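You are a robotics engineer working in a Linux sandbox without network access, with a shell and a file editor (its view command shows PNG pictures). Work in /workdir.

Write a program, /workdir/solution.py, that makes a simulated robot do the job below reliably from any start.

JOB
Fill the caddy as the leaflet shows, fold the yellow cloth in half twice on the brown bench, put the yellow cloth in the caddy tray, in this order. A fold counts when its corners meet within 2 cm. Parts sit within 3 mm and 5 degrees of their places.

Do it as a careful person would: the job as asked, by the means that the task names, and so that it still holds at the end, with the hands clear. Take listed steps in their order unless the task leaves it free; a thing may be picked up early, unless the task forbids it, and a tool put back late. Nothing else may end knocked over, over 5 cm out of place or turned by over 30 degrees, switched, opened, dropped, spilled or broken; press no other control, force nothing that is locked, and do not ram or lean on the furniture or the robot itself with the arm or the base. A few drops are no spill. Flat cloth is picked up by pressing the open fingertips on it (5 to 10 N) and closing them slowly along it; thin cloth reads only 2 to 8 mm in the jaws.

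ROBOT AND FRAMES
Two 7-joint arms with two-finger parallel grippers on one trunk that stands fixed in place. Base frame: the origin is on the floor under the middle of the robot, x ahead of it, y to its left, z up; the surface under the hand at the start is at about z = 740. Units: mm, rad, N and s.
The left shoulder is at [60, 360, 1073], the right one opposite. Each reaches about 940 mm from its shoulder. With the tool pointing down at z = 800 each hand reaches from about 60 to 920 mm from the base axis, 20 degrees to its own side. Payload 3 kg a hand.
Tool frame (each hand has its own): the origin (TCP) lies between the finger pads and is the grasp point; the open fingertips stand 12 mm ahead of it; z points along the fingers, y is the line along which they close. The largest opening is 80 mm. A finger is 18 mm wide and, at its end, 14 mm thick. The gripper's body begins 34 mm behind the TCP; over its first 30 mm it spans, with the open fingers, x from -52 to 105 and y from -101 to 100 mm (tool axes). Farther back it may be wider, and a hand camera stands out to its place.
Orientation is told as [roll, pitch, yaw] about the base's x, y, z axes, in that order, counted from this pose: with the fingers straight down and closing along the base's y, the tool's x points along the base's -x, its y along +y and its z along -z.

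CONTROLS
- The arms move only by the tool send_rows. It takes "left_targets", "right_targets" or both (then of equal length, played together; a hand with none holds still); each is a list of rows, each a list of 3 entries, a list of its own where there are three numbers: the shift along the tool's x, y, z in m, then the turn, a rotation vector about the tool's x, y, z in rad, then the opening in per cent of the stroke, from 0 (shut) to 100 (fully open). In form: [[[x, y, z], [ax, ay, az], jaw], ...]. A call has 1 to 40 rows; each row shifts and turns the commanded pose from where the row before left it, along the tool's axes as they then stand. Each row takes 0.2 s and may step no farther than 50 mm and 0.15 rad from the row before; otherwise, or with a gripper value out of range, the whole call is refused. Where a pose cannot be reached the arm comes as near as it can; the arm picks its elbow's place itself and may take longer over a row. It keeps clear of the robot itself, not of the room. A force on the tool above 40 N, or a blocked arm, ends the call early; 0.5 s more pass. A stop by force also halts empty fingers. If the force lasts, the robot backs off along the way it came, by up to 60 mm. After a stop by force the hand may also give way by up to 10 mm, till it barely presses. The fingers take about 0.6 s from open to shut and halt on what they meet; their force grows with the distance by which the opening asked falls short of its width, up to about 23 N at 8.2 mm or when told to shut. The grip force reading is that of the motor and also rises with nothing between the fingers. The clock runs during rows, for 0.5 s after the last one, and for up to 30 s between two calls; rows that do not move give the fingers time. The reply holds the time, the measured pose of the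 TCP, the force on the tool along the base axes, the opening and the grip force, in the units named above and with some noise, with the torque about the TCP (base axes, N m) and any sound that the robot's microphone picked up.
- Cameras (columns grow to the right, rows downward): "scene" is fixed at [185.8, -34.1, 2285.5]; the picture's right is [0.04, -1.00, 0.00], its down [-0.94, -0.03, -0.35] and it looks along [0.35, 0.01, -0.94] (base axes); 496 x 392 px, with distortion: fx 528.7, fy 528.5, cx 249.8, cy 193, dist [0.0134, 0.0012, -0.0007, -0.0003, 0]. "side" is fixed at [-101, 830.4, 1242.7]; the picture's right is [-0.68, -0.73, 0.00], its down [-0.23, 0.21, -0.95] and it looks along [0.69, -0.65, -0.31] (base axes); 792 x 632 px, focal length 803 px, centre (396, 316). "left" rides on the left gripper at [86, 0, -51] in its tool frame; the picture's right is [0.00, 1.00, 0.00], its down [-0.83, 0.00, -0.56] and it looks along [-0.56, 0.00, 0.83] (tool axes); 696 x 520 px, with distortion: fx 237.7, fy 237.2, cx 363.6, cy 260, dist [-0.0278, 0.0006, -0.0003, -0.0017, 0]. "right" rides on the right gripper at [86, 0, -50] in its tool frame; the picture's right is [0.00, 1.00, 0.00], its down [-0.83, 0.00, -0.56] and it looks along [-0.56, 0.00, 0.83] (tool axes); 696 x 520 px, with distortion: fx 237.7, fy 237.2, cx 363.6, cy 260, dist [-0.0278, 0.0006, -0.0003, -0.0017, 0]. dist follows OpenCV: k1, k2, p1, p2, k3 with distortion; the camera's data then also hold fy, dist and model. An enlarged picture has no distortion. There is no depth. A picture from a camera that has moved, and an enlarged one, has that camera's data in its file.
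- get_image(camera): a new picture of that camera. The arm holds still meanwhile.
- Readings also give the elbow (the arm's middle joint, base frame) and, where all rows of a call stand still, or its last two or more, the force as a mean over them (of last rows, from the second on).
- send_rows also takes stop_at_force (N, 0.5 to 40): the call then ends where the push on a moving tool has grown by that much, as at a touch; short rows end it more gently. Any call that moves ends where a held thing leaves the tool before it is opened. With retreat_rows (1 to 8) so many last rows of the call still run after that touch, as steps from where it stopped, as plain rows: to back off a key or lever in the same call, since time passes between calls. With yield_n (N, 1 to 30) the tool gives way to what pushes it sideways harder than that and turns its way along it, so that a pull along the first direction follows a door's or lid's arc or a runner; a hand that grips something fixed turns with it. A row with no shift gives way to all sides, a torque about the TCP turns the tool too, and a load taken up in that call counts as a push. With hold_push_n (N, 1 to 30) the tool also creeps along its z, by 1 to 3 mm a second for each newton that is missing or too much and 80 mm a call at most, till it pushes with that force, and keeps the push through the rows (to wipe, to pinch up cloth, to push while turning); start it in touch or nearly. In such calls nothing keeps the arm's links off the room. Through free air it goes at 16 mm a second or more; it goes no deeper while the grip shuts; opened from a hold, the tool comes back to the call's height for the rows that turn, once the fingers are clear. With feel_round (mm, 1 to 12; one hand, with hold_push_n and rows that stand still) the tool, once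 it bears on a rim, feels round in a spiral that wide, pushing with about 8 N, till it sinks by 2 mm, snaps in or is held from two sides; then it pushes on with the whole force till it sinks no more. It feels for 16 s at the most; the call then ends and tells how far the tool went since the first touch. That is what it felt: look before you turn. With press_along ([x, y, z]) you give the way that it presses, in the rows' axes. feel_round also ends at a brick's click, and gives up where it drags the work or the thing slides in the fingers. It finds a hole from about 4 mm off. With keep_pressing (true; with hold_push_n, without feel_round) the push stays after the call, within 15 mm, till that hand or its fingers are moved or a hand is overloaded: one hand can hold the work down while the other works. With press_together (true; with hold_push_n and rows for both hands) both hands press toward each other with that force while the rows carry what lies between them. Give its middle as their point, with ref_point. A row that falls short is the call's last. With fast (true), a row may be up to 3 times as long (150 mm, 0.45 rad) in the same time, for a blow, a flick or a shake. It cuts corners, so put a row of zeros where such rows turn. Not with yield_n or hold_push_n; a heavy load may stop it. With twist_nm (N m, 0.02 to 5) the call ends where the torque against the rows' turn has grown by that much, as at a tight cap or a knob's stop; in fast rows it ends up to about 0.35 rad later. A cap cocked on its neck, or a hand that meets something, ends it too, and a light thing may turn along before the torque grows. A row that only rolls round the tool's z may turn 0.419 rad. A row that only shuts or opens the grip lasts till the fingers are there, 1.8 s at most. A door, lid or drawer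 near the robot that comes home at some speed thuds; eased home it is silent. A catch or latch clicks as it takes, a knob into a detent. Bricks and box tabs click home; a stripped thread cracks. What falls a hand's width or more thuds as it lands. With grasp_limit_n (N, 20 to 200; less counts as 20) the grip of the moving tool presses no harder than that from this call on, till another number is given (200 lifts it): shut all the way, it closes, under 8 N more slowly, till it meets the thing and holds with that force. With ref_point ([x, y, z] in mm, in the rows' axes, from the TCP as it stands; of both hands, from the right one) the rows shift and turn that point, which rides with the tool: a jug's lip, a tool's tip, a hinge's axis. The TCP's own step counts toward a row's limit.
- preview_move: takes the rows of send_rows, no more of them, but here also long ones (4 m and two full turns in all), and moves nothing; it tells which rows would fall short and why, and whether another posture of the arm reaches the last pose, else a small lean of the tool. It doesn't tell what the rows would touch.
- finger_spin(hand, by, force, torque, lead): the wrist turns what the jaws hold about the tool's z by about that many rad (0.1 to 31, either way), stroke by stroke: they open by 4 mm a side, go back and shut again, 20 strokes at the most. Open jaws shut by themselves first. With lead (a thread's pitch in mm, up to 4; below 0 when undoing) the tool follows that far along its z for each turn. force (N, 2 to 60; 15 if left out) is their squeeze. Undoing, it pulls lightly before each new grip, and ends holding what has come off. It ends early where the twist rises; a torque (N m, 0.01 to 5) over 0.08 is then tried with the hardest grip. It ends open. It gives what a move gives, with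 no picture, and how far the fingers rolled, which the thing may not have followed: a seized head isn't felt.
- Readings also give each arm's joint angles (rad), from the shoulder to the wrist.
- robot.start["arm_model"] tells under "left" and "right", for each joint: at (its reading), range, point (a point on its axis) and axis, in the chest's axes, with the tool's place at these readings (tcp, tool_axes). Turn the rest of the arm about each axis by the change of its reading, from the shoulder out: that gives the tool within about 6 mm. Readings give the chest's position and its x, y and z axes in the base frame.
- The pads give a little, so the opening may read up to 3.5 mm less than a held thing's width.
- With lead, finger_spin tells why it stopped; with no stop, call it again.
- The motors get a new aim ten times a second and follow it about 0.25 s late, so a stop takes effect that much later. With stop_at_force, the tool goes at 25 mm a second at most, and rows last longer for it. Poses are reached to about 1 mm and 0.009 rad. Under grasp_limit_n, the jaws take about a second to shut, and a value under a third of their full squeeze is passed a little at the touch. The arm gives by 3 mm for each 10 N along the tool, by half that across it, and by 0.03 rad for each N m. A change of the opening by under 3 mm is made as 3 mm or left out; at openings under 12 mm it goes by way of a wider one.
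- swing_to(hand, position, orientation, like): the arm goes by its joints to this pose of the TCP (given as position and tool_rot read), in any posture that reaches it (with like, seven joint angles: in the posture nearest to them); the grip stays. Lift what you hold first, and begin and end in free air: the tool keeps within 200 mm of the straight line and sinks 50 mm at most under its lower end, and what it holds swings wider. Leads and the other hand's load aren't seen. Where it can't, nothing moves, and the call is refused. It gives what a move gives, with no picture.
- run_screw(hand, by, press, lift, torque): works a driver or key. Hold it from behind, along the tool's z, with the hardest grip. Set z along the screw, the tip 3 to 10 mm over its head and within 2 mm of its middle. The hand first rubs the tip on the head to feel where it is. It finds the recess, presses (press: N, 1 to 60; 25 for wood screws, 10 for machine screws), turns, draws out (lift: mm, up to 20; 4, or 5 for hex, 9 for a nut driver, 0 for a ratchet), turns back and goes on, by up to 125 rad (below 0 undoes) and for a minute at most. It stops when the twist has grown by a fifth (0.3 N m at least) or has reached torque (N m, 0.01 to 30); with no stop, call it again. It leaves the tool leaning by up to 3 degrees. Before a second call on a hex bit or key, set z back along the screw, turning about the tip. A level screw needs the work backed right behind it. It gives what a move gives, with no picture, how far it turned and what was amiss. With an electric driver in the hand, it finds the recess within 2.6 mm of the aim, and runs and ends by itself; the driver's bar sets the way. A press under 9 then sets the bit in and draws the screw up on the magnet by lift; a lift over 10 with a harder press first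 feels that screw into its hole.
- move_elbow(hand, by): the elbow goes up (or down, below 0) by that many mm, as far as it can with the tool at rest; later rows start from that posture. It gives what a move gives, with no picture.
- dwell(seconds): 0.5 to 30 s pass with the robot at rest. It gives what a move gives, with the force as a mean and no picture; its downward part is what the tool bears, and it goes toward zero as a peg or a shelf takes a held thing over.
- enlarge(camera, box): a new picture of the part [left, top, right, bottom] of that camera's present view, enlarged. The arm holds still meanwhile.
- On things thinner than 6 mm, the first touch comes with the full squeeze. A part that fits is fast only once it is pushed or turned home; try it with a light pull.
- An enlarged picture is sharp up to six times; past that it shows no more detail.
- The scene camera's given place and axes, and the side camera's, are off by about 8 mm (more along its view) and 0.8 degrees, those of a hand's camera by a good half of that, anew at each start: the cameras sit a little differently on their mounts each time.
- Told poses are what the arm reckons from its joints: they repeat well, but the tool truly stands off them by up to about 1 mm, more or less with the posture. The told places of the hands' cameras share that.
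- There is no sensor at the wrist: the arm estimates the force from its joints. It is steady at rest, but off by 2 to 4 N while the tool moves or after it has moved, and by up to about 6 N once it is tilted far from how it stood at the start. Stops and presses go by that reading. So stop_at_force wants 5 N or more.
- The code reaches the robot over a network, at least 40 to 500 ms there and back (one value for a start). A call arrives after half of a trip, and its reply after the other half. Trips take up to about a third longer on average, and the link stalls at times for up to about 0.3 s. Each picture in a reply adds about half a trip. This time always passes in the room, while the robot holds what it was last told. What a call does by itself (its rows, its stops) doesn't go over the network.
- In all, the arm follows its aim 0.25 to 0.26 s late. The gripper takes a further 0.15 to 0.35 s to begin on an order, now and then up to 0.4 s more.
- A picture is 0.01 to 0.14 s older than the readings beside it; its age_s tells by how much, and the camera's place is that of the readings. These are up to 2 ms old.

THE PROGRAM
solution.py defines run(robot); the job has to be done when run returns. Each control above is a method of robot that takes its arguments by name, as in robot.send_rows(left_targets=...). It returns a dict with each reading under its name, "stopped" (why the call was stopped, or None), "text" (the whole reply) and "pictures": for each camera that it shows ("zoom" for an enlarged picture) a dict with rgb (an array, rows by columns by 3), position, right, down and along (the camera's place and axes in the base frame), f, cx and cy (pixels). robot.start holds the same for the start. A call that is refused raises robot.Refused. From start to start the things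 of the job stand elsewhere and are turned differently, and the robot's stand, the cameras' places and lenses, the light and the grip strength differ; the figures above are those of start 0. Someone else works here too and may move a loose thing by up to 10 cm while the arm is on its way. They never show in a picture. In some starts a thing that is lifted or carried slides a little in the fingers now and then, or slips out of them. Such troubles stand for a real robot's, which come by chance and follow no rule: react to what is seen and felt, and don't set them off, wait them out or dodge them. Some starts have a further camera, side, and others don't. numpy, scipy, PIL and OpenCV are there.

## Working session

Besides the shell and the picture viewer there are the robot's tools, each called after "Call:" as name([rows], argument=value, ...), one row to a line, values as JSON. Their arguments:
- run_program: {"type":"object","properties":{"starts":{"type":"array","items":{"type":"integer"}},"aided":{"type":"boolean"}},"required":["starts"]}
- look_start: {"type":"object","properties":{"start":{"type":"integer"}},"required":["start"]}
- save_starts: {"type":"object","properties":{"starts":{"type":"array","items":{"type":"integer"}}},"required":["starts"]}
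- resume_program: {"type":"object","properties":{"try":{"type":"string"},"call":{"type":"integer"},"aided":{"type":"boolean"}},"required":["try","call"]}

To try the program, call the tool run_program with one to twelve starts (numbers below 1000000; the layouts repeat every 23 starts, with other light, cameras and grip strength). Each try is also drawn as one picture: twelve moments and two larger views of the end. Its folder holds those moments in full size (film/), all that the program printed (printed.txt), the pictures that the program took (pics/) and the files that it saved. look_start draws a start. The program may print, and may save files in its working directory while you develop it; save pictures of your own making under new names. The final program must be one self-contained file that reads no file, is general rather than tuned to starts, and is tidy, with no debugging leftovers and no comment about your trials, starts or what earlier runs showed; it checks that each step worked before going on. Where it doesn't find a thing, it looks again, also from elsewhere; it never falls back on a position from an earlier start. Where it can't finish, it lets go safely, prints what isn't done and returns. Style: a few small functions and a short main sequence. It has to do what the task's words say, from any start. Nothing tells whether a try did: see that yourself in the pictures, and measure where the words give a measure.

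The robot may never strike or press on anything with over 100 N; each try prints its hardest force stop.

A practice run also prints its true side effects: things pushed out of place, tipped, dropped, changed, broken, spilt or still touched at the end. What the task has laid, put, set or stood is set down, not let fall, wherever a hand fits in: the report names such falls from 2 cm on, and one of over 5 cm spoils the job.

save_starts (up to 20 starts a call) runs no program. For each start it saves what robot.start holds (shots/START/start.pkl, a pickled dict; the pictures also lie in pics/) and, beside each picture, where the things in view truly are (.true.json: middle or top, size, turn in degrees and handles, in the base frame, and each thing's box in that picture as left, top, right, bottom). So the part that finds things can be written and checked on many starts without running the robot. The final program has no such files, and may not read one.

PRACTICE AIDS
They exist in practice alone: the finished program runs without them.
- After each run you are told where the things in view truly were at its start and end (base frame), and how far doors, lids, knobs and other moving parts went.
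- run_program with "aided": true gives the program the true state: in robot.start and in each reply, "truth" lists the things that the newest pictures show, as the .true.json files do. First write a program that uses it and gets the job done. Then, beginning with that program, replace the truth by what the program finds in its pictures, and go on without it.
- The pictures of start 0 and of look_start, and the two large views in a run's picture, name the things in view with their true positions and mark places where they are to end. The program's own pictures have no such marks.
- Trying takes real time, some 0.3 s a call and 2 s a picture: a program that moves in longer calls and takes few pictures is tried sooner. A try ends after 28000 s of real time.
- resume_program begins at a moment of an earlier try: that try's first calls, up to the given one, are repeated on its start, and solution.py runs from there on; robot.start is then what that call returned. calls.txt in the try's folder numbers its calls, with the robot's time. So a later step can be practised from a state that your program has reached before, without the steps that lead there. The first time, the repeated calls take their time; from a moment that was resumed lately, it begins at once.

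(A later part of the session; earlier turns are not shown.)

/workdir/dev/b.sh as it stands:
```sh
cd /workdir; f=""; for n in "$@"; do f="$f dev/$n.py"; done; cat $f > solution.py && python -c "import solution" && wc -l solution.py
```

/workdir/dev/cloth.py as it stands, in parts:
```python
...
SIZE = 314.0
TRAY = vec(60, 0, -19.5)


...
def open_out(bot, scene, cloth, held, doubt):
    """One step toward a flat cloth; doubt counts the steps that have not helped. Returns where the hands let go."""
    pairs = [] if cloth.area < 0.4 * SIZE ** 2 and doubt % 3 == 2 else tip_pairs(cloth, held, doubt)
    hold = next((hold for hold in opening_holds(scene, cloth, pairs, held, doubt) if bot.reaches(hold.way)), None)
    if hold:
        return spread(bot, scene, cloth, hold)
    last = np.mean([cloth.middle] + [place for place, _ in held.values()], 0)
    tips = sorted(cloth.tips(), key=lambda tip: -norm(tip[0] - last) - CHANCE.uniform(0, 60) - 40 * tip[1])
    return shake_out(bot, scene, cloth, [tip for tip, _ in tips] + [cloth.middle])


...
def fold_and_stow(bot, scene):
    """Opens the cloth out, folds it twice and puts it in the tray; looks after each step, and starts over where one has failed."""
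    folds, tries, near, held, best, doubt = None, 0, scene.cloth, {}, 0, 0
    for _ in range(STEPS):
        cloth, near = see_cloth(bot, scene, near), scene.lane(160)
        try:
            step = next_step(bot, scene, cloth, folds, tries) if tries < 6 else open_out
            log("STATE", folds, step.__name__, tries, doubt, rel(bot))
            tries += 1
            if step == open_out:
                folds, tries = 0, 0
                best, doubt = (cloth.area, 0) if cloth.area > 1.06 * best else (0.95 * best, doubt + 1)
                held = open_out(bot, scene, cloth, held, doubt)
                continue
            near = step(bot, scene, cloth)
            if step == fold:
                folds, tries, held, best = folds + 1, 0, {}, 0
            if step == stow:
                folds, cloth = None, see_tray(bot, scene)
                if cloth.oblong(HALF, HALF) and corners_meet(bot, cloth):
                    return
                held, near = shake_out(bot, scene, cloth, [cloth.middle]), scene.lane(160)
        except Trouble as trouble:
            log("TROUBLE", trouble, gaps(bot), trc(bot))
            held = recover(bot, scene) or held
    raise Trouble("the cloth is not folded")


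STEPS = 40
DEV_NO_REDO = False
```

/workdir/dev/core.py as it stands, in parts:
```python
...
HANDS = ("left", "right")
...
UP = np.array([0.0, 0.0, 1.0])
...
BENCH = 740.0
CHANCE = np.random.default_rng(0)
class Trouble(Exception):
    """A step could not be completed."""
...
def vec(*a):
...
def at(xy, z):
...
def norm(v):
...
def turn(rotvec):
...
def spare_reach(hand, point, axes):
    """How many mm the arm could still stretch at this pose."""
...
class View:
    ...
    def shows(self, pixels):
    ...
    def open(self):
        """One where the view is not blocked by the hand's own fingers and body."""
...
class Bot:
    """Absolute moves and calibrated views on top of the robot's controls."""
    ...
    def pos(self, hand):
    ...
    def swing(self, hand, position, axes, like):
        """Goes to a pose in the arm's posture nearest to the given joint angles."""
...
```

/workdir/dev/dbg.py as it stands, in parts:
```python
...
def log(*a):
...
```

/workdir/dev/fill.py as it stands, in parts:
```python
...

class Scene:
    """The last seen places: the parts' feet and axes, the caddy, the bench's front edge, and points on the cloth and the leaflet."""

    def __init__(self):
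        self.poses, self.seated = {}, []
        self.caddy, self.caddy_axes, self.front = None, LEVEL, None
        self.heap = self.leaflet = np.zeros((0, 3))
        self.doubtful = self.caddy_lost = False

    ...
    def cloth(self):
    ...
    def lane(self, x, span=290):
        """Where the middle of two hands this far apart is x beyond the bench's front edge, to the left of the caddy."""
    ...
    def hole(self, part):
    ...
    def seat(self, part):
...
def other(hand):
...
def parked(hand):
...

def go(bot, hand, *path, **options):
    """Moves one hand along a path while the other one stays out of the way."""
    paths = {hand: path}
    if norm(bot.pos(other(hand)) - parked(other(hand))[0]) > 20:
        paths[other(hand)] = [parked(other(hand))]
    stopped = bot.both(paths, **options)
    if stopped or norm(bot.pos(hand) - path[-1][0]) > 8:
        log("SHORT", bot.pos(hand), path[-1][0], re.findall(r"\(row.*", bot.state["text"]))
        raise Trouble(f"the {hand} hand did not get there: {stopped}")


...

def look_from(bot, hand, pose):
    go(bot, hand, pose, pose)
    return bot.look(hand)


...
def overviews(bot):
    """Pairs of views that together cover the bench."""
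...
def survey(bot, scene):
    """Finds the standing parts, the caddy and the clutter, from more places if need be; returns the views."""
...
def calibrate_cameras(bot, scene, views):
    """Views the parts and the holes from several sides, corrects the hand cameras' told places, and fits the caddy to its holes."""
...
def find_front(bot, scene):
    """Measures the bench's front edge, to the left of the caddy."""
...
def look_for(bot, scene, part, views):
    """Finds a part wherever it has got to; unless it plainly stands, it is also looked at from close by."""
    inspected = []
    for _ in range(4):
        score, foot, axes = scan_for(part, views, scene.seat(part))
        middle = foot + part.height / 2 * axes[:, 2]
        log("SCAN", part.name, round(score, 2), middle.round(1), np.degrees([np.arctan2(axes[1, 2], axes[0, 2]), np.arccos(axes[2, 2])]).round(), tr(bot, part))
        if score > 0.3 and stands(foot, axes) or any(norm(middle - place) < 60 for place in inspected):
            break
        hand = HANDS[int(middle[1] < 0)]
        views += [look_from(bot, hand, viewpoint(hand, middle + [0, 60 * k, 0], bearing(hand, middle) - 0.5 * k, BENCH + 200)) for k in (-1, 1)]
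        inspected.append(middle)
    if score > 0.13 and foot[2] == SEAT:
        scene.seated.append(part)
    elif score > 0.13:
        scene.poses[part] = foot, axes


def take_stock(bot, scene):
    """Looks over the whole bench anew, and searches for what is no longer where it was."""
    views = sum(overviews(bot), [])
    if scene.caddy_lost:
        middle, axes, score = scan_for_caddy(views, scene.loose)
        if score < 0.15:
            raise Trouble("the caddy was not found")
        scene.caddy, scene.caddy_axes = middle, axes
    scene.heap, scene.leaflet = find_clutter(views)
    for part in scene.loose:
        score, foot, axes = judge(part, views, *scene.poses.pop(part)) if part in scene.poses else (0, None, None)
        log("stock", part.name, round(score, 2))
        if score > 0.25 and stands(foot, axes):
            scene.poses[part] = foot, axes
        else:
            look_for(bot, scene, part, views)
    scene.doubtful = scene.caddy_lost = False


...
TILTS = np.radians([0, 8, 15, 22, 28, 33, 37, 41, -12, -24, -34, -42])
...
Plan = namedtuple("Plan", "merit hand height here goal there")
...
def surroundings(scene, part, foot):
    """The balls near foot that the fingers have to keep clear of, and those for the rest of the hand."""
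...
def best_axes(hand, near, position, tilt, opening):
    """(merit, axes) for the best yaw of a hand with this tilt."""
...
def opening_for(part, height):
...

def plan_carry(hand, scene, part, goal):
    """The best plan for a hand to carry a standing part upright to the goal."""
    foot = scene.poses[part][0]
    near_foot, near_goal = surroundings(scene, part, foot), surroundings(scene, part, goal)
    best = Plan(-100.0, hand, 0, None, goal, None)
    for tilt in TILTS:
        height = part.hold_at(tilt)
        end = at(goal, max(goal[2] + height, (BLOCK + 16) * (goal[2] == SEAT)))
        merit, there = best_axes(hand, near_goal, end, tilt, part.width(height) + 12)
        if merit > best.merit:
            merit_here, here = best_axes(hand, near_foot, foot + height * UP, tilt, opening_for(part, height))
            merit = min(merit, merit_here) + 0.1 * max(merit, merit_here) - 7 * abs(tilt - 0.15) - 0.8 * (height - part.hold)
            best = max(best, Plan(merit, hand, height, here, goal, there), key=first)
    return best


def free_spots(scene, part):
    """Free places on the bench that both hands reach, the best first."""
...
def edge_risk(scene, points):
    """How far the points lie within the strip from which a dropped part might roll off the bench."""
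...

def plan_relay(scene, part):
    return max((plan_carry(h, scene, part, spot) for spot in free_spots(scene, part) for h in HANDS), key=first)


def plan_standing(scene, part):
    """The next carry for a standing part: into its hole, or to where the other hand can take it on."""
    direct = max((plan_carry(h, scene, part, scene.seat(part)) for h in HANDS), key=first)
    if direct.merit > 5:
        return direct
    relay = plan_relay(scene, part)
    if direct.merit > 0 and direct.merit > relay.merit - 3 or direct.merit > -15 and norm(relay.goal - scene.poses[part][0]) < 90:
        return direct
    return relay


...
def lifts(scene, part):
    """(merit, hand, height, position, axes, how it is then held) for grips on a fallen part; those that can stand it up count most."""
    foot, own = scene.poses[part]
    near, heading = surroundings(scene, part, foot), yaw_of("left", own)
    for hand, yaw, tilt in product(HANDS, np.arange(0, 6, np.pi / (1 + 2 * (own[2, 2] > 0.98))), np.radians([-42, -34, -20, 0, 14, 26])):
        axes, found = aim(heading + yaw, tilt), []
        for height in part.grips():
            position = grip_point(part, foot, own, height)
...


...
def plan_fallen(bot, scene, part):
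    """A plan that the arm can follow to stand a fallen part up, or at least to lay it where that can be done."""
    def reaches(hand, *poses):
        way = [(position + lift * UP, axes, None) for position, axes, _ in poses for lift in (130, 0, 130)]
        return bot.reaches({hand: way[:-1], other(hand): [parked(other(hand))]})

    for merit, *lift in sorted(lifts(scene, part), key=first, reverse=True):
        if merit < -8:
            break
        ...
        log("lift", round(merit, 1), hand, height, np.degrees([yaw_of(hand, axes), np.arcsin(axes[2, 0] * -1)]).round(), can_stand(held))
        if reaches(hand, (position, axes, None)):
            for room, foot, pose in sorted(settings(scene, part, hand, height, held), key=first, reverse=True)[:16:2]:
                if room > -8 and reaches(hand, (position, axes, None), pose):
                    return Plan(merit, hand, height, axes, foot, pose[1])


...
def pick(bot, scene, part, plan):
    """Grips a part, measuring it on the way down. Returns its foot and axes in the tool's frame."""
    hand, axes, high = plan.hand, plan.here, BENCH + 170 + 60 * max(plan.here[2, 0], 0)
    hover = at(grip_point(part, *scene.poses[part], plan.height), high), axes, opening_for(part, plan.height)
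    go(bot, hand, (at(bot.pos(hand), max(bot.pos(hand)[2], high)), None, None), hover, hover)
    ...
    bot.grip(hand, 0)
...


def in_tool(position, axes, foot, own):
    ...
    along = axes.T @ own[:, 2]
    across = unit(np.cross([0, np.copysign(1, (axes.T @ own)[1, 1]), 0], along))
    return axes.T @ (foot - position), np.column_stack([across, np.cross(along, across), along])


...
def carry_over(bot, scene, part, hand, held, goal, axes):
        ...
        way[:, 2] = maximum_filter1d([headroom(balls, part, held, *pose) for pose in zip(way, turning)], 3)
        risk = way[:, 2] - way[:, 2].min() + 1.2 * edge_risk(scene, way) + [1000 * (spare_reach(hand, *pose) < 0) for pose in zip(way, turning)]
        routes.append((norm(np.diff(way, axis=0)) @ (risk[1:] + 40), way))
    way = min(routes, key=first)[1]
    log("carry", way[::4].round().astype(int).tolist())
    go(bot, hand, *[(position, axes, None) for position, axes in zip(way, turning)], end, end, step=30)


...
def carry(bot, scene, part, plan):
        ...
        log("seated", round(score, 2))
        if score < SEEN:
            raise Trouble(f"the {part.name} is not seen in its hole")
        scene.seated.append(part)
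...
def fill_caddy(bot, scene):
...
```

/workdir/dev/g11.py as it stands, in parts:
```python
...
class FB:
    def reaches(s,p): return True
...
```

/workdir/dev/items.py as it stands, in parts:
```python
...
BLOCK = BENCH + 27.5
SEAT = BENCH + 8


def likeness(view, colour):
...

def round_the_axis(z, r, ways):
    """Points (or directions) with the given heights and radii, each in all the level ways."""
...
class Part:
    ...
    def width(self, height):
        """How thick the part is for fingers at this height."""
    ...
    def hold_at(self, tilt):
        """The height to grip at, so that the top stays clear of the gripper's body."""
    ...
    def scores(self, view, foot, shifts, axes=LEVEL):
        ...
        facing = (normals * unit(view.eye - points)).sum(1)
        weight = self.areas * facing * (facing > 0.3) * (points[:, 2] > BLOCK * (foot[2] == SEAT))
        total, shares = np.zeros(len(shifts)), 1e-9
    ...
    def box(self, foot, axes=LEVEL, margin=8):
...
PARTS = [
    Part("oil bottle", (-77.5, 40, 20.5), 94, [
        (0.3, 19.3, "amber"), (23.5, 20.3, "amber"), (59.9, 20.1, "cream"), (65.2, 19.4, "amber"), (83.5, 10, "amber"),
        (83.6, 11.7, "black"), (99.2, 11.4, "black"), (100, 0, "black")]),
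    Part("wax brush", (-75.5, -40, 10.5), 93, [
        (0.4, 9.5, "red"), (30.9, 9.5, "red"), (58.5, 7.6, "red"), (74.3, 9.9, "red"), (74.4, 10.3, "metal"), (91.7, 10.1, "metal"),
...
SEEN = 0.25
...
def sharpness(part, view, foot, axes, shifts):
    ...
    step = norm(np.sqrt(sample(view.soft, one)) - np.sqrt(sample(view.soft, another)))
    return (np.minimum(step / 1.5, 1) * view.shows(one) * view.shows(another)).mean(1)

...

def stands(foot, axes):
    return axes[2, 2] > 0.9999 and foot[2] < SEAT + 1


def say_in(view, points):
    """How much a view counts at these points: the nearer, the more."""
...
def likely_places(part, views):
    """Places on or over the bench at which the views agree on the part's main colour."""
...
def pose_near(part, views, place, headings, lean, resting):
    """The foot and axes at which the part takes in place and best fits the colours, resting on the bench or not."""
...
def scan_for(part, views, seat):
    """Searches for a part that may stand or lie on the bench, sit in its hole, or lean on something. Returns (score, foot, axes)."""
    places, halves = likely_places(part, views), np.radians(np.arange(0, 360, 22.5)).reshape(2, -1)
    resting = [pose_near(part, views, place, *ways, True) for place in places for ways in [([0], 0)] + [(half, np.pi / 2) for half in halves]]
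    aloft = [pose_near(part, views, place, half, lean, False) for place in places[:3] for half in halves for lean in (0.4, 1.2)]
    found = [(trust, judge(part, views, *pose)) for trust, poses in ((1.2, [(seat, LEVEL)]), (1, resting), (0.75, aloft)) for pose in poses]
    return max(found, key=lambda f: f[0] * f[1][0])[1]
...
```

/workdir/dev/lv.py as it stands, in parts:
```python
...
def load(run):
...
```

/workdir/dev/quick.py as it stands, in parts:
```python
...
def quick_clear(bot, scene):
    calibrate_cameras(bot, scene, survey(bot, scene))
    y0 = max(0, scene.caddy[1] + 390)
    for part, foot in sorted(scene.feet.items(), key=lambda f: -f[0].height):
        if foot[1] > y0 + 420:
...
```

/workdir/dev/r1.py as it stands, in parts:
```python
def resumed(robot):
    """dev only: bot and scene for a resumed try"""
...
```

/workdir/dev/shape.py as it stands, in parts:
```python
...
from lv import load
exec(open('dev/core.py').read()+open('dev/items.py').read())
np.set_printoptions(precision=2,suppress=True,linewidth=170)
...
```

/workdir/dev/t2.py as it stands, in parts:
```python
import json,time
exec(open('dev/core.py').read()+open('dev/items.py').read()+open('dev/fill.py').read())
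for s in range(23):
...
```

```bash
cd /workdir; cp dev/fill.py dev/fill_065.py; cp dev/items.py dev/items_065.py
python - <<'E'
import re
def sub(path, pairs):
    s = open(path).read()
    for a, b in pairs:
        assert s.count(a) == 1, (path, a, s.count(a))
        s = s.replace(a, b)
    open(path, "w").write(s)

sub("dev/items.py", [
('''def round_the_axis(z, r, ways):''', '''def upright(axes):
    return axes[2, 2] > 0.995


def stands(foot, axes):
    """Whether a part in this pose stands squarely on the bench."""
    return axes[2, 2] > 0.9999 and foot[2] == BENCH


def sticks_out(points, foot, axes):
    """Which points of a part show, given that it may sit in a hole."""
    return points[:, 2] > BLOCK * (upright(axes) and abs(foot[2] - SEAT) < 4)


def round_the_axis(z, r, ways):'''),
('''def stands(foot, axes):
    return axes[2, 2] > 0.9999 and foot[2] < SEAT + 1


''', ''),
('(points[:, 2] > BLOCK * (foot[2] == SEAT))', 'sticks_out(points, foot, axes)'),
('''    return (np.minimum(step / 1.5, 1) * view.shows(one) * view.shows(another)).mean(1)''',
 '''    counted = sticks_out(foot + points, foot, axes)
    return (np.minimum(step / 1.5, 1) * view.shows(one) * view.shows(another)) @ counted / max(counted.sum(), 1)'''),
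('''    places, halves = likely_places(part, views), np.radians(np.arange(0, 360, 22.5)).reshape(2, -1)
    resting = [pose_near(part, views, place, *ways, True) for place in places for ways in [([0], 0)] + [(half, np.pi / 2) for half in halves]]
''', '''    places, halves = likely_places(part, views), np.radians(np.arange(0, 360, 22.5)).reshape(2, -1)
    rests = [([0], 0), ([0], np.pi)] + [(half, np.pi / 2) for half in halves]
    resting = [pose_near(part, views, place, *rest, True) for place in places for rest in rests]
'''),
])

sub("dev/fill.py", [
('''def go(bot, hand, *path, **options):''', '''def go(bot, hand, *path, within=8, **options):'''),
('''norm(bot.pos(hand) - path[-1][0]) > 8:''', '''norm(bot.pos(hand) - path[-1][0]) > within:'''),
('''def look_from(bot, hand, pose):
    go(bot, hand, pose, pose)
''', '''def unwind(bot):
    """Brings an arm that has wound itself toward its joints' limits back to its plain posture."""
    for hand in HANDS:
        if np.abs(bot.state[hand + "_joint angles"])[[2, 4]].max() > 1.1:
            log("UNWIND", hand, vec(*bot.state[hand + "_joint angles"]))
            go(bot, hand, parked(hand), within=np.inf)
            bot.swing(hand, *parked(hand)[:2], PLAIN_POSTURE)
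            log("UNWOUND", hand, vec(*bot.state[hand + "_joint angles"]))


def look_from(bot, hand, pose):
    go(bot, hand, pose, pose, within=np.inf)
'''),
('''class Scene:''', '''PLAIN_POSTURE = [-0.4, -0.1, 0.0, 2.3, 0.0, 0.95, -0.4]


class Scene:'''),
('''    if score > 0.13 and foot[2] == SEAT:
        scene.seated.append(part)
    elif score > 0.13:
''', '''    if score > 0.09 and upright(axes) and norm(foot - scene.seat(part)) < 5:
        scene.seated.append(part)
    elif score > 0.05:
'''),
('''    views = sum(overviews(bot), [])
''', '''    unwind(bot)
    views = sum(overviews(bot), [])
'''),
('''def plan_carry(hand, scene, part, goal):
    """The best plan for a hand to carry a standing part upright to the goal."""
    foot = scene.poses[part][0]
    near_foot, near_goal = surroundings(scene, part, foot), surroundings(scene, part, goal)
    best = Plan(-100.0, hand, 0, None, goal, None)
    for tilt in TILTS:
        height = part.hold_at(tilt)
        end = at(goal, max(goal[2] + height, (BLOCK + 16) * (goal[2] == SEAT)))
        merit, there = best_axes(hand, near_goal, end, tilt, part.width(height) + 12)
        if merit > best.merit:
            merit_here, here = best_axes(hand, near_foot, foot + height * UP, tilt, opening_for(part, height))
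            merit = min(merit, merit_here) + 0.1 * max(merit, merit_here) - 7 * abs(tilt - 0.15) - 0.8 * (height - part.hold)
            best = max(best, Plan(merit, hand, height, here, goal, there), key=first)
    return best
''', '''def plans_to(scene, part, goal):
    """Plans to carry an upright part to the goal: one for each hand and tilt that may do."""
    foot = scene.poses[part][0]
    near_foot, near_goal = surroundings(scene, part, foot), surroundings(scene, part, goal)
    for hand, tilt in product(HANDS, TILTS):
        height = part.hold_at(tilt)
        end = at(goal, max(goal[2] + height, (BLOCK + 16) * (goal[2] == SEAT)))
        merit, there = best_axes(hand, near_goal, end, tilt, part.width(height) + 12)
        if merit > -15:
            merit_here, here = best_axes(hand, near_foot, foot + height * UP, tilt, opening_for(part, height))
            merit = min(merit, merit_here) + 0.1 * max(merit, merit_here) - 7 * abs(tilt - 0.15) - 0.8 * (height - part.hold)
            yield Plan(merit + CHANCE.uniform(0, 0.5), hand, height, here, goal, there)
'''),
('''def plan_relay(scene, part):
    return max((plan_carry(h, scene, part, spot) for spot in free_spots(scene, part) for h in HANDS), key=first)


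def plan_standing(scene, part):
    """The next carry for a standing part: into its hole, or to where the other hand can take it on."""
    direct = max((plan_carry(h, scene, part, scene.seat(part)) for h in HANDS), key=first)
    if direct.merit > 5:
        return direct
    relay = plan_relay(scene, part)
    if direct.merit > 0 and direct.merit > relay.merit - 3 or direct.merit > -15 and norm(relay.goal - scene.poses[part][0]) < 90:
        return direct
    return relay
''', '''def can_follow(bot, hand, *poses):
    """Whether the arm could go down to each of the poses in turn."""
    way = [(position + lift * UP, axes, None) for position, axes, *_ in poses for lift in (90, 0, 90)]
    return bot.reaches({hand: way[:-1], other(hand): [parked(other(hand))]})


def plan_standing(bot, scene, part, home):
    """The next carry for an upright part: into its hole if that is wanted and goes well, else to a place that both hands reach."""
    def first_to_do(plans, least):
        for plan in sorted((plan for plan in plans if plan.merit > least), key=first, reverse=True)[:10]:
            if can_follow(bot, plan.hand, (foot + plan.height * UP, plan.here), (plan.goal + plan.height * UP, plan.there)):
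                return plan
            log("unreachable", round(plan.merit, 1), plan.hand, plan.goal)

    foot = scene.poses[part][0]
    direct = list(plans_to(scene, part, scene.seat(part))) if home else []
    spots = [spot for spot in free_spots(scene, part) if norm(spot - foot) > 90 or not stands(*scene.poses[part])]
    relays = (plan._replace(merit=min(plan.merit - 3, 5 - 0.2 * k + plan.merit / 100)) for k, spot in enumerate(spots) for plan in plans_to(scene, part, spot))
    return first_to_do(direct, 5) or first_to_do([plan for plan in direct if plan.merit <= 5] + list(relays), -15)
'''),
('''np.pi / (1 + 2 * (own[2, 2] > 0.98))), np.radians([-42, -34, -20, 0, 14, 26])):''',
 '''np.pi / (1 + 2 * (abs(own[2, 2]) > 0.98))), np.radians([-42, -34, -20, 0, 14, 26, 33])):'''),
('''    def reaches(hand, *poses):
        way = [(position + lift * UP, axes, None) for position, axes, _ in poses for lift in (130, 0, 130)]
        return bot.reaches({hand: way[:-1], other(hand): [parked(other(hand))]})

''', ''),
('''        if reaches(hand, (position, axes, None)):''', '''        if can_follow(bot, hand, (position, axes)):'''),
('''reaches(hand, (position, axes, None), pose):''', '''can_follow(bot, hand, (position, axes), pose):'''),
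('''    foot = scene.poses[part][0]
    for mover in sorted(scene.poses, key=lambda p: norm(scene.poses[p][0] - foot))[:3]:
        if stands(*scene.poses[mover]):
            plan = plan_standing(scene, mover) if mover is part else plan_relay(scene, mover)
        else:
            plan = plan_fallen(bot, scene, mover)
        if plan and plan.merit > -15:
''', '''    unwind(bot)
    foot = scene.poses[part][0]
    for mover in sorted(scene.poses, key=lambda p: norm(scene.poses[p][0] - foot))[:3]:
        plan = plan_standing(bot, scene, mover, mover is part) if upright(scene.poses[mover][1]) else plan_fallen(bot, scene, mover)
        if plan:
'''),
('''    hand, axes, high = plan.hand, plan.here, BENCH + 170 + 60 * max(plan.here[2, 0], 0)
''', '''    hand, axes = plan.hand, plan.here
    high = max(BENCH + 170, part.box(*scene.poses[part])[:, 2].max() + 35) + 60 * max(axes[2, 0], 0)
'''),
('''np.cross([0, np.copysign(1, (axes.T @ own)[1, 1]), 0], along)''', '''np.cross([0, -np.copysign(1, along[0]), 0], along)'''),
('''        risk = way[:, 2] - way[:, 2].min() + 1.2 * edge_risk(scene, way) + [1000 * (spare_reach(hand, *pose) < 0) for pose in zip(way, turning)]
        routes.append((norm(np.diff(way, axis=0)) @ (risk[1:] + 40), way))
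    way = min(routes, key=first)[1]
    log("carry", way[::4].round().astype(int).tolist())
    go(bot, hand, *[(position, axes, None) for position, axes in zip(way, turning)], end, end, step=30)
''', '''        over_tray = (np.abs((way - scene.caddy) @ scene.caddy_axes - TRAY)[:, :2] < (125, 135)).all(1)
        risk = 40 + way[:, 2] - way[:, 2].min() + 1.2 * edge_risk(scene, way) + 80 * over_tray
        routes.append((norm(np.diff(way, axis=0)) @ risk[1:], [(position, axes, None) for position, axes in zip(way, turning)]))
    routes = [route for _, route in sorted(routes, key=first)]
    route = next((route for route in routes if bot.reaches({hand: route[::3] + [end]})), routes[0])
    log("carry", [r is route for r in routes].index(True), vec(*[r[0] for r in route[::4]]).round().astype(int).tolist())
    go(bot, hand, *route, end, end, step=30)
'''),
('''        if score < SEEN:
            raise Trouble(f"the {part.name} is not seen''', '''        if score < SEEN / 2:
            raise Trouble(f"the {part.name} is not seen'''),
])
sub("dev/cloth.py", [
('''TRAY = vec(60, 0, -19.5)
''', ''),
('''    pairs = [] if cloth.area < 0.4''', '''    unwind(bot)
    pairs = [] if cloth.area < 0.4'''),
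])
sub("dev/items.py", [('''SEAT = BENCH + 8
''', '''SEAT = BENCH + 8
TRAY = vec(60, 0, SEAT - BLOCK)
''')])
E
cat > dev/full.py <<'E'


def run(robot):
    bot, scene = Bot(robot), Scene()
    calibrate_cameras(bot, scene, survey(bot, scene))
    find_front(bot, scene)
    fill_caddy(bot, scene)
    log("FILLED")
    fold_and_stow(bot, scene)
    log("DONE")
E
sh dev/b.sh core items fill cloth full dbg; python dev/chk.py; cat dev/g11.py; ls dev/e*.py; cat dev/r1.py dev/m0.py dev/mk.py
```

```text
1973 solution.py
undefined set()
unused {'on_level'}
from g8 import *
import time
class FB:
    def reaches(s,p): return True
for run,pi,k in (('064_start15',0,1),('064_start7',1,1),('064_start2',2,1),('064_start3',4,1),('064_start64',5,2),('064_start18',4,1)):
    vs=surveys(run)[k]; views=[mkview(v) for v in vs][:8]; part=PARTS[pi]; t=truth_of(vs,part)
    sc=Scene(); sc.caddy,sc.caddy_axes,cs=scan_for_caddy(views,PARTS[pi:]); print('caddy',sc.caddy,np.degrees(sc.caddy_axes[1,0]).round(),round(cs,2))
    sc.front=520; sc.seated=PARTS[:pi]; sc.heap,sc.leaflet=find_clutter(views)
    t0=time.time(); s,foot,axes=scan_for(part,views,sc.seat(part)); t1=time.time()
    sc.poses[part]=foot,axes
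    plan=plan_fallen(FB(),sc,part)
    print(run,part.name,round(s,2),foot+part.height/2*axes[:,2]-t['centre'],np.degrees([yaw_of('left',axes),np.arccos(axes[2,2])]),'%.1f %.1f'%(t1-t0,time.time()-t1))
    if plan: print('   ',round(plan.merit,1),plan.hand,plan.height,[np.degrees([yaw_of(plan.hand, a), -np.arcsin(a[2, 0])]).round() for a in (plan.here, plan.there)],plan.goal)
    for p in PARTS[:pi]: print('   seated',p.name,round(judge(p,views,sc.seat(p),LEVEL)[0],2),end='')
    print()
dev/e1.py
dev/e2.py
dev/e3.py
dev/e4.py


def resumed(robot):
    """dev only: bot and scene for a resumed try"""
    bot, scene = Bot(robot), Scene()
    bot.mount = {h: vec(*m) for h, m in MOUNT.items()}
    scene.caddy = vec(730, CADDY_Y, BLOCK)
    scene.front = 520.0
    scene.feet = {p: at(scene.hole(p), SEAT) for p in PARTS}
    scene.seated = list(PARTS)
    return bot, scene


MOUNT = {'left': [-0.4671, 4.2579, -4.5575, -0.0025, 0.0033, -0.005], 'right': [2.49, -2.19, 1.07, -0.007, 0.002, 0.002]}
CADDY_Y = -170
# mk.py run c : writes dev/m0.py (MOUNT, CADDY_Y) and prints the try's call number of my call c (a view)
import sys; sys.path.insert(0,'/workdir/dev')
from lv import load
run,c=sys.argv[1],int(sys.argv[2]); V=load(run); v=[x for x in V if x['call']==c][0]
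m=V[-1].get('mounts') or {x['hand']:x['mount'] for x in V}
y=[t for x in V for t in (x['truth'] or []) if t['name'].endswith('bench')][0]['top'][1]-320
open('/workdir/dev/m0.py','w').write(f"\n\nMOUNT = { {h:[round(float(a),4) for a in m[h]] for h in m} }\nCADDY_Y = {y}\n")
print([l.strip() for l in open(f'/workdir/runs/{run}/calls.txt') if l[0].isdigit() and abs(float(l.split()[1])-v['t'])<0.15])
```

```bash
cd /workdir; cat > dev/sub.py <<'E'
def sub(path, pairs):
    s = open(path).read()
    for a, b in pairs:
        assert s.count(a) == 1, (path, a, s.count(a))
        s = s.replace(a, b)
    open(path, "w").write(s)
E
cd dev; python - <<'E'
from sub import sub
sub("fill.py", [
('''    foot = scene.poses[part][0]
    direct = list(plans_to(scene, part, scene.seat(part))) if home else []
    spots = [spot for spot in free_spots(scene, part) if norm(spot - foot) > 90 or not stands(*scene.poses[part])]
    relays = (plan._replace(merit=min(plan.merit - 3, 5 - 0.2 * k + plan.merit / 100)) for k, spot in enumerate(spots) for plan in plans_to(scene, part, spot))
    return first_to_do(direct, 5) or first_to_do([plan for plan in direct if plan.merit <= 5] + list(relays), -15)
''', '''    foot, spots = scene.poses[part][0], free_spots(scene, part)
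    elsewhere = (norm(spots - foot) > 90) | (not stands(*scene.poses[part]))
    direct, good = list(plans_to(scene, part, scene.seat(part))) if home else [], 5 if elsewhere.all() else -15
    relays = (plan._replace(merit=plan.merit - 3) for spot in spots[elsewhere] for plan in plans_to(scene, part, spot))
    return first_to_do(direct, good) or first_to_do([plan for plan in direct if plan.merit <= good] + list(relays), -15)
''')])
sub("r1.py", [("    scene.feet = {p: at(scene.hole(p), SEAT) for p in PARTS}\n", "")])
sub("quick.py", [("    scene.feet = {p: at(scene.hole(p), SEAT) for p in PARTS}\n", "    scene.poses = {}\n"),
 ("for part, foot in sorted(scene.feet.items(), key=lambda f: -f[0].height):", "for part, (foot, _) in sorted(scene.poses.items(), key=lambda f: -f[0].height):"),
 ("    y0 = max(", "    find_front(bot, scene)\n    y0 = max(")])
E
cd ..; sh dev/b.sh core items fill cloth full dbg; python dev/chk.py
```

```text
1973 solution.py
undefined set()
unused {'on_level'}
```

```bash
cd /workdir; cat dev/c18.py; sh dev/b.sh core items fill cloth r1 m0 c18 dbg; cat dev/f2.py dev/f3.py dev/sh.sh dev/lg.sh dev/lv.py
```

```text
def run(robot):
    bot, scene = resumed(robot)
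    near = scene.lane(160)
    for step in (slide_out, fold, turn_round, slide_out, fold, slide_out, stow):
        cloth = see_cloth(bot, scene, near)
        cloth.oblong((0, 1), (0, 1))
        log("STATE", step.__name__, overhangs(scene, cloth), rel(bot))
        near = step(bot, scene, cloth)
    see_tray(bot, scene).oblong((0, 1), (0, 1))
1988 solution.py
import sys,glob,re,ast
import numpy as np
np.set_printoptions(suppress=True,precision=0,linewidth=220)
def cs(l):
    m=re.search(r'(\[\[-?\d+, -?\d+, -?\d+\](, \[-?\d+, -?\d+, -?\d+\]){3}\])',l)
    return np.array(ast.literal_eval(m.group(1))) if m else None
def f(a): return '('+','.join(f'{int(round(x))}' for x in a)+')'
for r in sorted(sum([glob.glob(f'/workdir/runs/{p}') for p in sys.argv[1].split(',')],[])):
    L=open(r+'/log.txt').read().split('\n'); top1=None
    for i,l in enumerate(L):
        if ' STATE 0 fold' in l or ' STATE 1 fold' in l:
            c=cs(l); n=1 if ' STATE 0' in l else 2
            blk=[]
            for m in L[i+1:]:
                blk.append(m)
                if ' STATE ' in m: break
            g=lambda k:next((m for m in blk if f'] {k} ' in m),'')
            dep=re.search(r'depth \[(.*?)\]',g('depth')); gp=re.search(r'clipped ([\d.]+) (\[.*?\])',g('clipped'))
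            e=cs(blk[-1]); tr='TROUBLE' if any('TROUBLE' in m for m in blk) else ''
            if e is None or not gp: print(r[-7:],n,'aborted');continue
            near=np.argsort(c[:,0])[:2]; far=np.argsort(c[:,0])[2:]
            ap=re.search(r'apex (\[\[.*?\]\])',g('apex')); apt=cs(g('apex').split('TRUE')[1]) if ap else None
            if n==1:
                near=near[np.argsort(-c[near,1])]; far=far[np.argsort(-c[far,1])]; top1=set(near)
                err=np.array(ast.literal_eval(ap.group(1)))-apt[far,:2] if ap else np.zeros((2,2))
                print(r[-7:],'F1 dep',np.array(dep.group(1).split(),float),'z',c[near,2],gp.group(1),gp.group(2),'under',f(apt[far[0],:2]),'seen-true',f(err[0]),f(err[1]),'moved',f(e[far[0],:2]-apt[far[0],:2]),'top-bot L',f(e[near[0],:2]-e[far[0],:2]),'R',f(e[near[1],:2]-e[far[1],:2]),tr)
            else:
                ni=[k for k in near if k in top1][0]; no=[k for k in near if k!=ni][0]; fi=[k for k in far if k in top1][0]; fo=[k for k in far if k!=fi][0]
                err=np.array(ast.literal_eval(ap.group(1)))[0]-apt[fo,:2]
                print(r[-7:],'  F2 dep',np.array(dep.group(1).split(),float),'z',c[no,2],gp.group(1),gp.group(2),'before near',f(c[ni,:2]-c[no,:2]),'far',f(c[fi,:2]-c[fo,:2]),'under',f(apt[fo,:2]),'seen-true',f(err),'apex fi',f(apt[fi,:2]-apt[fo,:2]),'| rel bottom: fi',f(e[fi,:2]-e[fo,:2]),'ni',f(e[ni,:2]-e[fo,:2]),'no',f(e[no,:2]-e[fo,:2]),tr)
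                order=[fo,fi,ni,no]
        if ' STATE 2 ' in l or ' TRAY ' in l:
            e=cs(l); d=e[order[1:],:2]-e[order[0],:2]
            if ' TRAY ' in l: d=d@np.array([[0,-1],[1,0]])*[-1,-1]*[-1,-1]
            print(r[-7:],'      ',re.search(r'STATE 2 \w+|TRAY',l).group(0),f(e[order[0]]),*[f(x) for x in d],re.search(r'MISS \d+',l).group(0))
import sys,glob,re,ast
import numpy as np
exec(open('f2.py').read().split('for r in sorted')[0])
for r in sorted(sum([glob.glob(f'/workdir/runs/{p}') for p in sys.argv[1].split(',')],[])):
    L=open(r+'/log.txt').read().split('\n'); top1=None
    for i,l in enumerate(L):
        if ' STATE 0 fold' in l: top1=set(np.argsort(cs(l)[:,0])[:2])
        if ' STATE 1 fold' in l:
            c=cs(l); near=np.argsort(c[:,0])[:2]; far=np.argsort(c[:,0])[2:]
            ni=[k for k in near if k in top1][0]; no=[k for k in near if k!=ni][0]; fi=[k for k in far if k in top1][0]; fo=[k for k in far if k!=fi][0]
            out=[]
            for m in L[i:]:
                k=m.split()[2]
                if k in('STATE','clipped','hang','apex','laid'):
                    e=cs(m.split('TRUE')[-1]); out.append(f"{k[:4]} n{f(e[ni]-e[no])} f{f(e[fi]-e[fo])}")
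                    if k=='STATE' and m!=l: break
            print(r[-2:],' | '.join(out))
# short log: sh dev/sh.sh RUN [grep pattern]
grep -v "^    \|^  File" /workdir/runs/$1/log.txt | grep -e "${2:-.}" | sed -e 's/ open [0-9].*//' -e 's/^\[\([0-9]*\) c/[\1 /' -e 's/\], \[/|/g' -e 's/, / /g' -e 's/  */ /g' | cut -c1-${3:-170}
# sh dev/lg.sh RUN from to [width]
awk -v a=$2 -v b=$3 '{match($0,/ c[0-9]+\]/); c=substr($0,RSTART+2,RLENGTH-3)+0; if(c>=a&&c<=b)print}' /workdir/runs/$1/log.txt | grep -v "\] near\|^ " | sed -e 's/^\[[0-9]* //' -e 's/  */ /g' -e 's/, / /g' -e 's/ open [0-9].*//' | cut -c1-${4:-200}
import pickle,sys,cv2,numpy as np
sys.path.insert(0,'/workdir/dev')
from mont import mont
def load(run):
    V=pickle.load(open(f'/workdir/runs/{run}/views.pkl','rb'))
    for v in V: v['pic']['rgb']=cv2.imdecode(v['pic']['rgb'],1)
    return V
if __name__=='__main__':
    ims=[]
    for a in sys.argv[3:]:
        run,cs=a.split(':'); V={v['call']:v for v in load(run)}
        for c in (cs.split(',') if cs!='all' else V):
            im=V[int(c)]['pic']['rgb'][...,::-1].copy(); cv2.putText(im,f"{run.split('_')[1]} c{c}",(5,22),0,.8,(0,0,255),2); ims.append(im)
    mont(ims,'/workdir/dev/m.png',int(sys.argv[1]),int(sys.argv[2]))
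```

```bash
cd /workdir; cat > dev/c19.py <<'E'


def run(robot):
    bot, scene = resumed(robot)
    scene.heap = scene.lane(160)[None]
    fold_and_stow(bot, scene)
    log("DONE")


STEPS = 10
E
sed -i 's/    folds, tries, near, held, best, doubt = None, 0,/    folds, tries, near, held, best, doubt = DEV_FOLDS, 0,/; s/^DEV_NO_REDO = False/DEV_NO_REDO = False\nDEV_FOLDS = None/' dev/cloth.py; echo "DEV_FOLDS = 0" >> dev/c19.py; sh dev/b.sh core items fill cloth r1 m0 c19 dbg
```

```text
1989 solution.py
```

Call:
resume_program(try="runs/013_start1", call=71, aided=true)

```text
start 1: the program ran to its end; ended at 353 s after 104 calls; force stops 0; side effects: ck oil on the floor; ck brush on the floor; ck pen on the floor; ck filler on the floor; ck graphite on the floor; picture: runs/066_start1/film.png
truly, at the start (base frame, mm): door oil bottle middle [587.0, 335.0, 790.0], turned 36.0 degrees; round wax brush middle [849.0, 415.0, 800.0], turned -83.0 degrees; touch-up pen middle [739.0, 313.0, 796.0], turned -101.0 degrees; small wax tin middle [785.0, 642.0, 761.0], turned 128.0 degrees; filler stick middle [945.0, 463.0, 779.0], turned -108.0 degrees; lock graphite puffer middle [665.0, 331.0, 788.0], turned -121.0 degrees; yellow cloth middle [746.0, 227.0, 760.0], its own corners [[691.0, 232.0, 741.0], [744.0, 120.0, 741.0], [753.0, 212.0, 796.0], [802.0, 356.0, 741.0]], 25% lying open; brown bench top [871.0, 150.0, 740.0], turned -90.0 degrees; caddy tray top [790.0, -170.0, 748.0], turned -90.0 degrees; plywood caddy middle [730.0, -170.0, 762.0], turned -90.0 degrees
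truly, at the end (base frame, mm): door oil bottle middle [292.0, 572.0, 20.0], turned 84.0 degrees; round wax brush middle [481.0, 565.0, 11.0], turned -88.0 degrees; touch-up pen middle [-1378.0, -184.0, 8.0], turned -36.0 degrees; small wax tin middle [785.0, 642.0, 761.0], turned 128.0 degrees; filler stick middle [806.0, 554.0, 14.0], turned -91.0 degrees; lock graphite puffer middle [-143.0, 1057.0, 12.0], turned -58.0 degrees; yellow cloth middle [781.0, -164.0, 755.0], its own corners [[716.0, -241.0, 753.0], [716.0, -239.0, 760.0], [718.0, -248.0, 749.0], [728.0, -253.0, 751.0]], 26% lying open; brown bench top [871.0, 150.0, 740.0], turned -90.0 degrees; caddy tray top [790.0, -170.0, 748.0], turned -90.0 degrees; plywood caddy middle [730.0, -170.0, 762.0], turned -90.0 degrees
```

```bash
cd /workdir; sh dev/sh.sh 066_start1 "STATE\|edges\|CLOSE\|TRAY\|TROUBLE\|oblong\|DONE\|overhang\|Error\|UNW" 200; cd dev; python f2.py '066_*'; python f3.py '066_*'; python - <<'E'
from lv import load
print([(v['call'],v['hand']) for v in load('066_start1')])
E
```

```text
[145 6] overhang -31.3 -49.3
[145 6] STATE 0 slide_out 0 0 HALF 234 MISS 390 [[798 14 747|568 0 754|551 313 741|785 324 745]]
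[165 15] overhang 12.4 21.6
[165 15] STATE 0 fold 1 0 HALF 235 MISS 390 [[733 60 747|498 67 742|505 375 730|740 373 745]]
[217 37] oblong [315.86 155.26 322.29 156.96] 1.028
[217 37] STATE 1 turn_round 0 0 HALF 2 MISS 313 [[553 46 741|555 47 755|528 357 743|527 358 741]]
[235 46] oblong [156.16 322.53 157.88 313.54] 1.031
[235 46] oblong [156.16 322.53 157.88 313.54] 1.031
[235 46] overhang -23.4 -12.5
[235 46] STATE 1 slide_out 1 0 HALF 2 MISS 312 [[543 231 742|544 229 753|853 220 743|855 221 741]]
[246 54] oblong [155.6 322.09 157.45 318.89] 1.032
[246 54] oblong [155.6 322.09 157.45 318.89] 1.032
[246 54] overhang 16.6 14.5
[246 54] STATE 1 fold 2 0 HALF 1 MISS 316 [[503 219 735|502 218 744|817 228 743|818 229 741]]
[301 76] oblong [156.97 158.91 162.66 160.23] 1.047
[303 78] edges [-0.5 6.75]
[303 78] edges [-5.25 7. ]
[303 78] CLOSE 14.2 HALF 8 MISS 13 [[546 229 745|545 227 751|541 227 741|536 221 742]]
[303 78] overhang -22.0 -17.1
[303 78] STATE 2 slide_out 0 0 HALF 8 MISS 13 [[546 229 745|545 227 751|541 227 741|536 221 742]]
[314 86] oblong [154.33 161.82 162.66 155.24] 1.054
[314 86] overhang 14.4 21.4
[314 86] STATE 2 stow 1 0 HALF 8 MISS 10 [[504 223 746|503 222 752|503 221 730|498 215 730]]
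[350 99] TRAY HALF 11 MISS 18 [[716 -241 753|716 -239 760|718 -248 749|728 -253 751]]
[350 99] oblong [145.15 139.56 146.51 162.61] 1.087
[353 101] edges [-2.]
[353 101] edges [-15.25 -3. 0.25]
[353 101] CLOSE 15.5 HALF 11 MISS 18 [[716 -241 753|716 -239 760|718 -248 749|728 -253 751]]
[353 101] DONE
_start1 F1 dep [ 9. 19.] z [730 742] 0.7 [2.0, 2.5] under (527,358) seen-true (-1,1) (0,0) moved (0,0) top-bot L (1,-1) R (2,1) 
_start1   F2 dep [14. 12.] z 735 0.7 [2.8, 3.1] before near (-1,-1) far (-1,-1) under (536,221) seen-true (5,8) apex fi (5,6) | rel bottom: fi (5,6) ni (9,6) no (10,8) 
_start1        STATE 2 slide_out (536,221,742) (5,6) (9,6) (10,8) MISS 13
_start1        STATE 2 stow (498,215,730) (5,6) (5,7) (6,8) MISS 10
_start1        TRAY (728,-253,751) (5,10) (14,12) (12,12) MISS 18
t1 STAT n(-1,-1,9) f(-1,-1,2) | clip n(-1,1,3) f(-2,-1,2) | hang n(0,1,2) f(15,3,5) | apex n(0,1,2) f(5,6,-1) | laid n(-1,1,2) f(6,6,-1) | STAT n(-1,-2,6) f(5,6,-1)
[(5, 'left'), (6, 'left'), (8, 'left'), (14, 'left'), (15, 'left'), (18, 'right'), (28, 'left'), (29, 'right'), (36, 'left'), (37, 'left'), (39, 'left'), (45, 'left'), (46, 'left'), (48, 'left'), (53, 'left'), (54, 'left'), (57, 'right'), (67, 'left'), (68, 'right'), (75, 'left'), (76, 'left'), (78, 'left'), (80, 'left'), (85, 'left'), (86, 'left'), (89, 'right'), (99, 'right'), (101, 'right')]
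```

```bash
cd /workdir; python dev/lv.py 2 1400 066_start1:76,78,99,101
```

```text
(no output)
```

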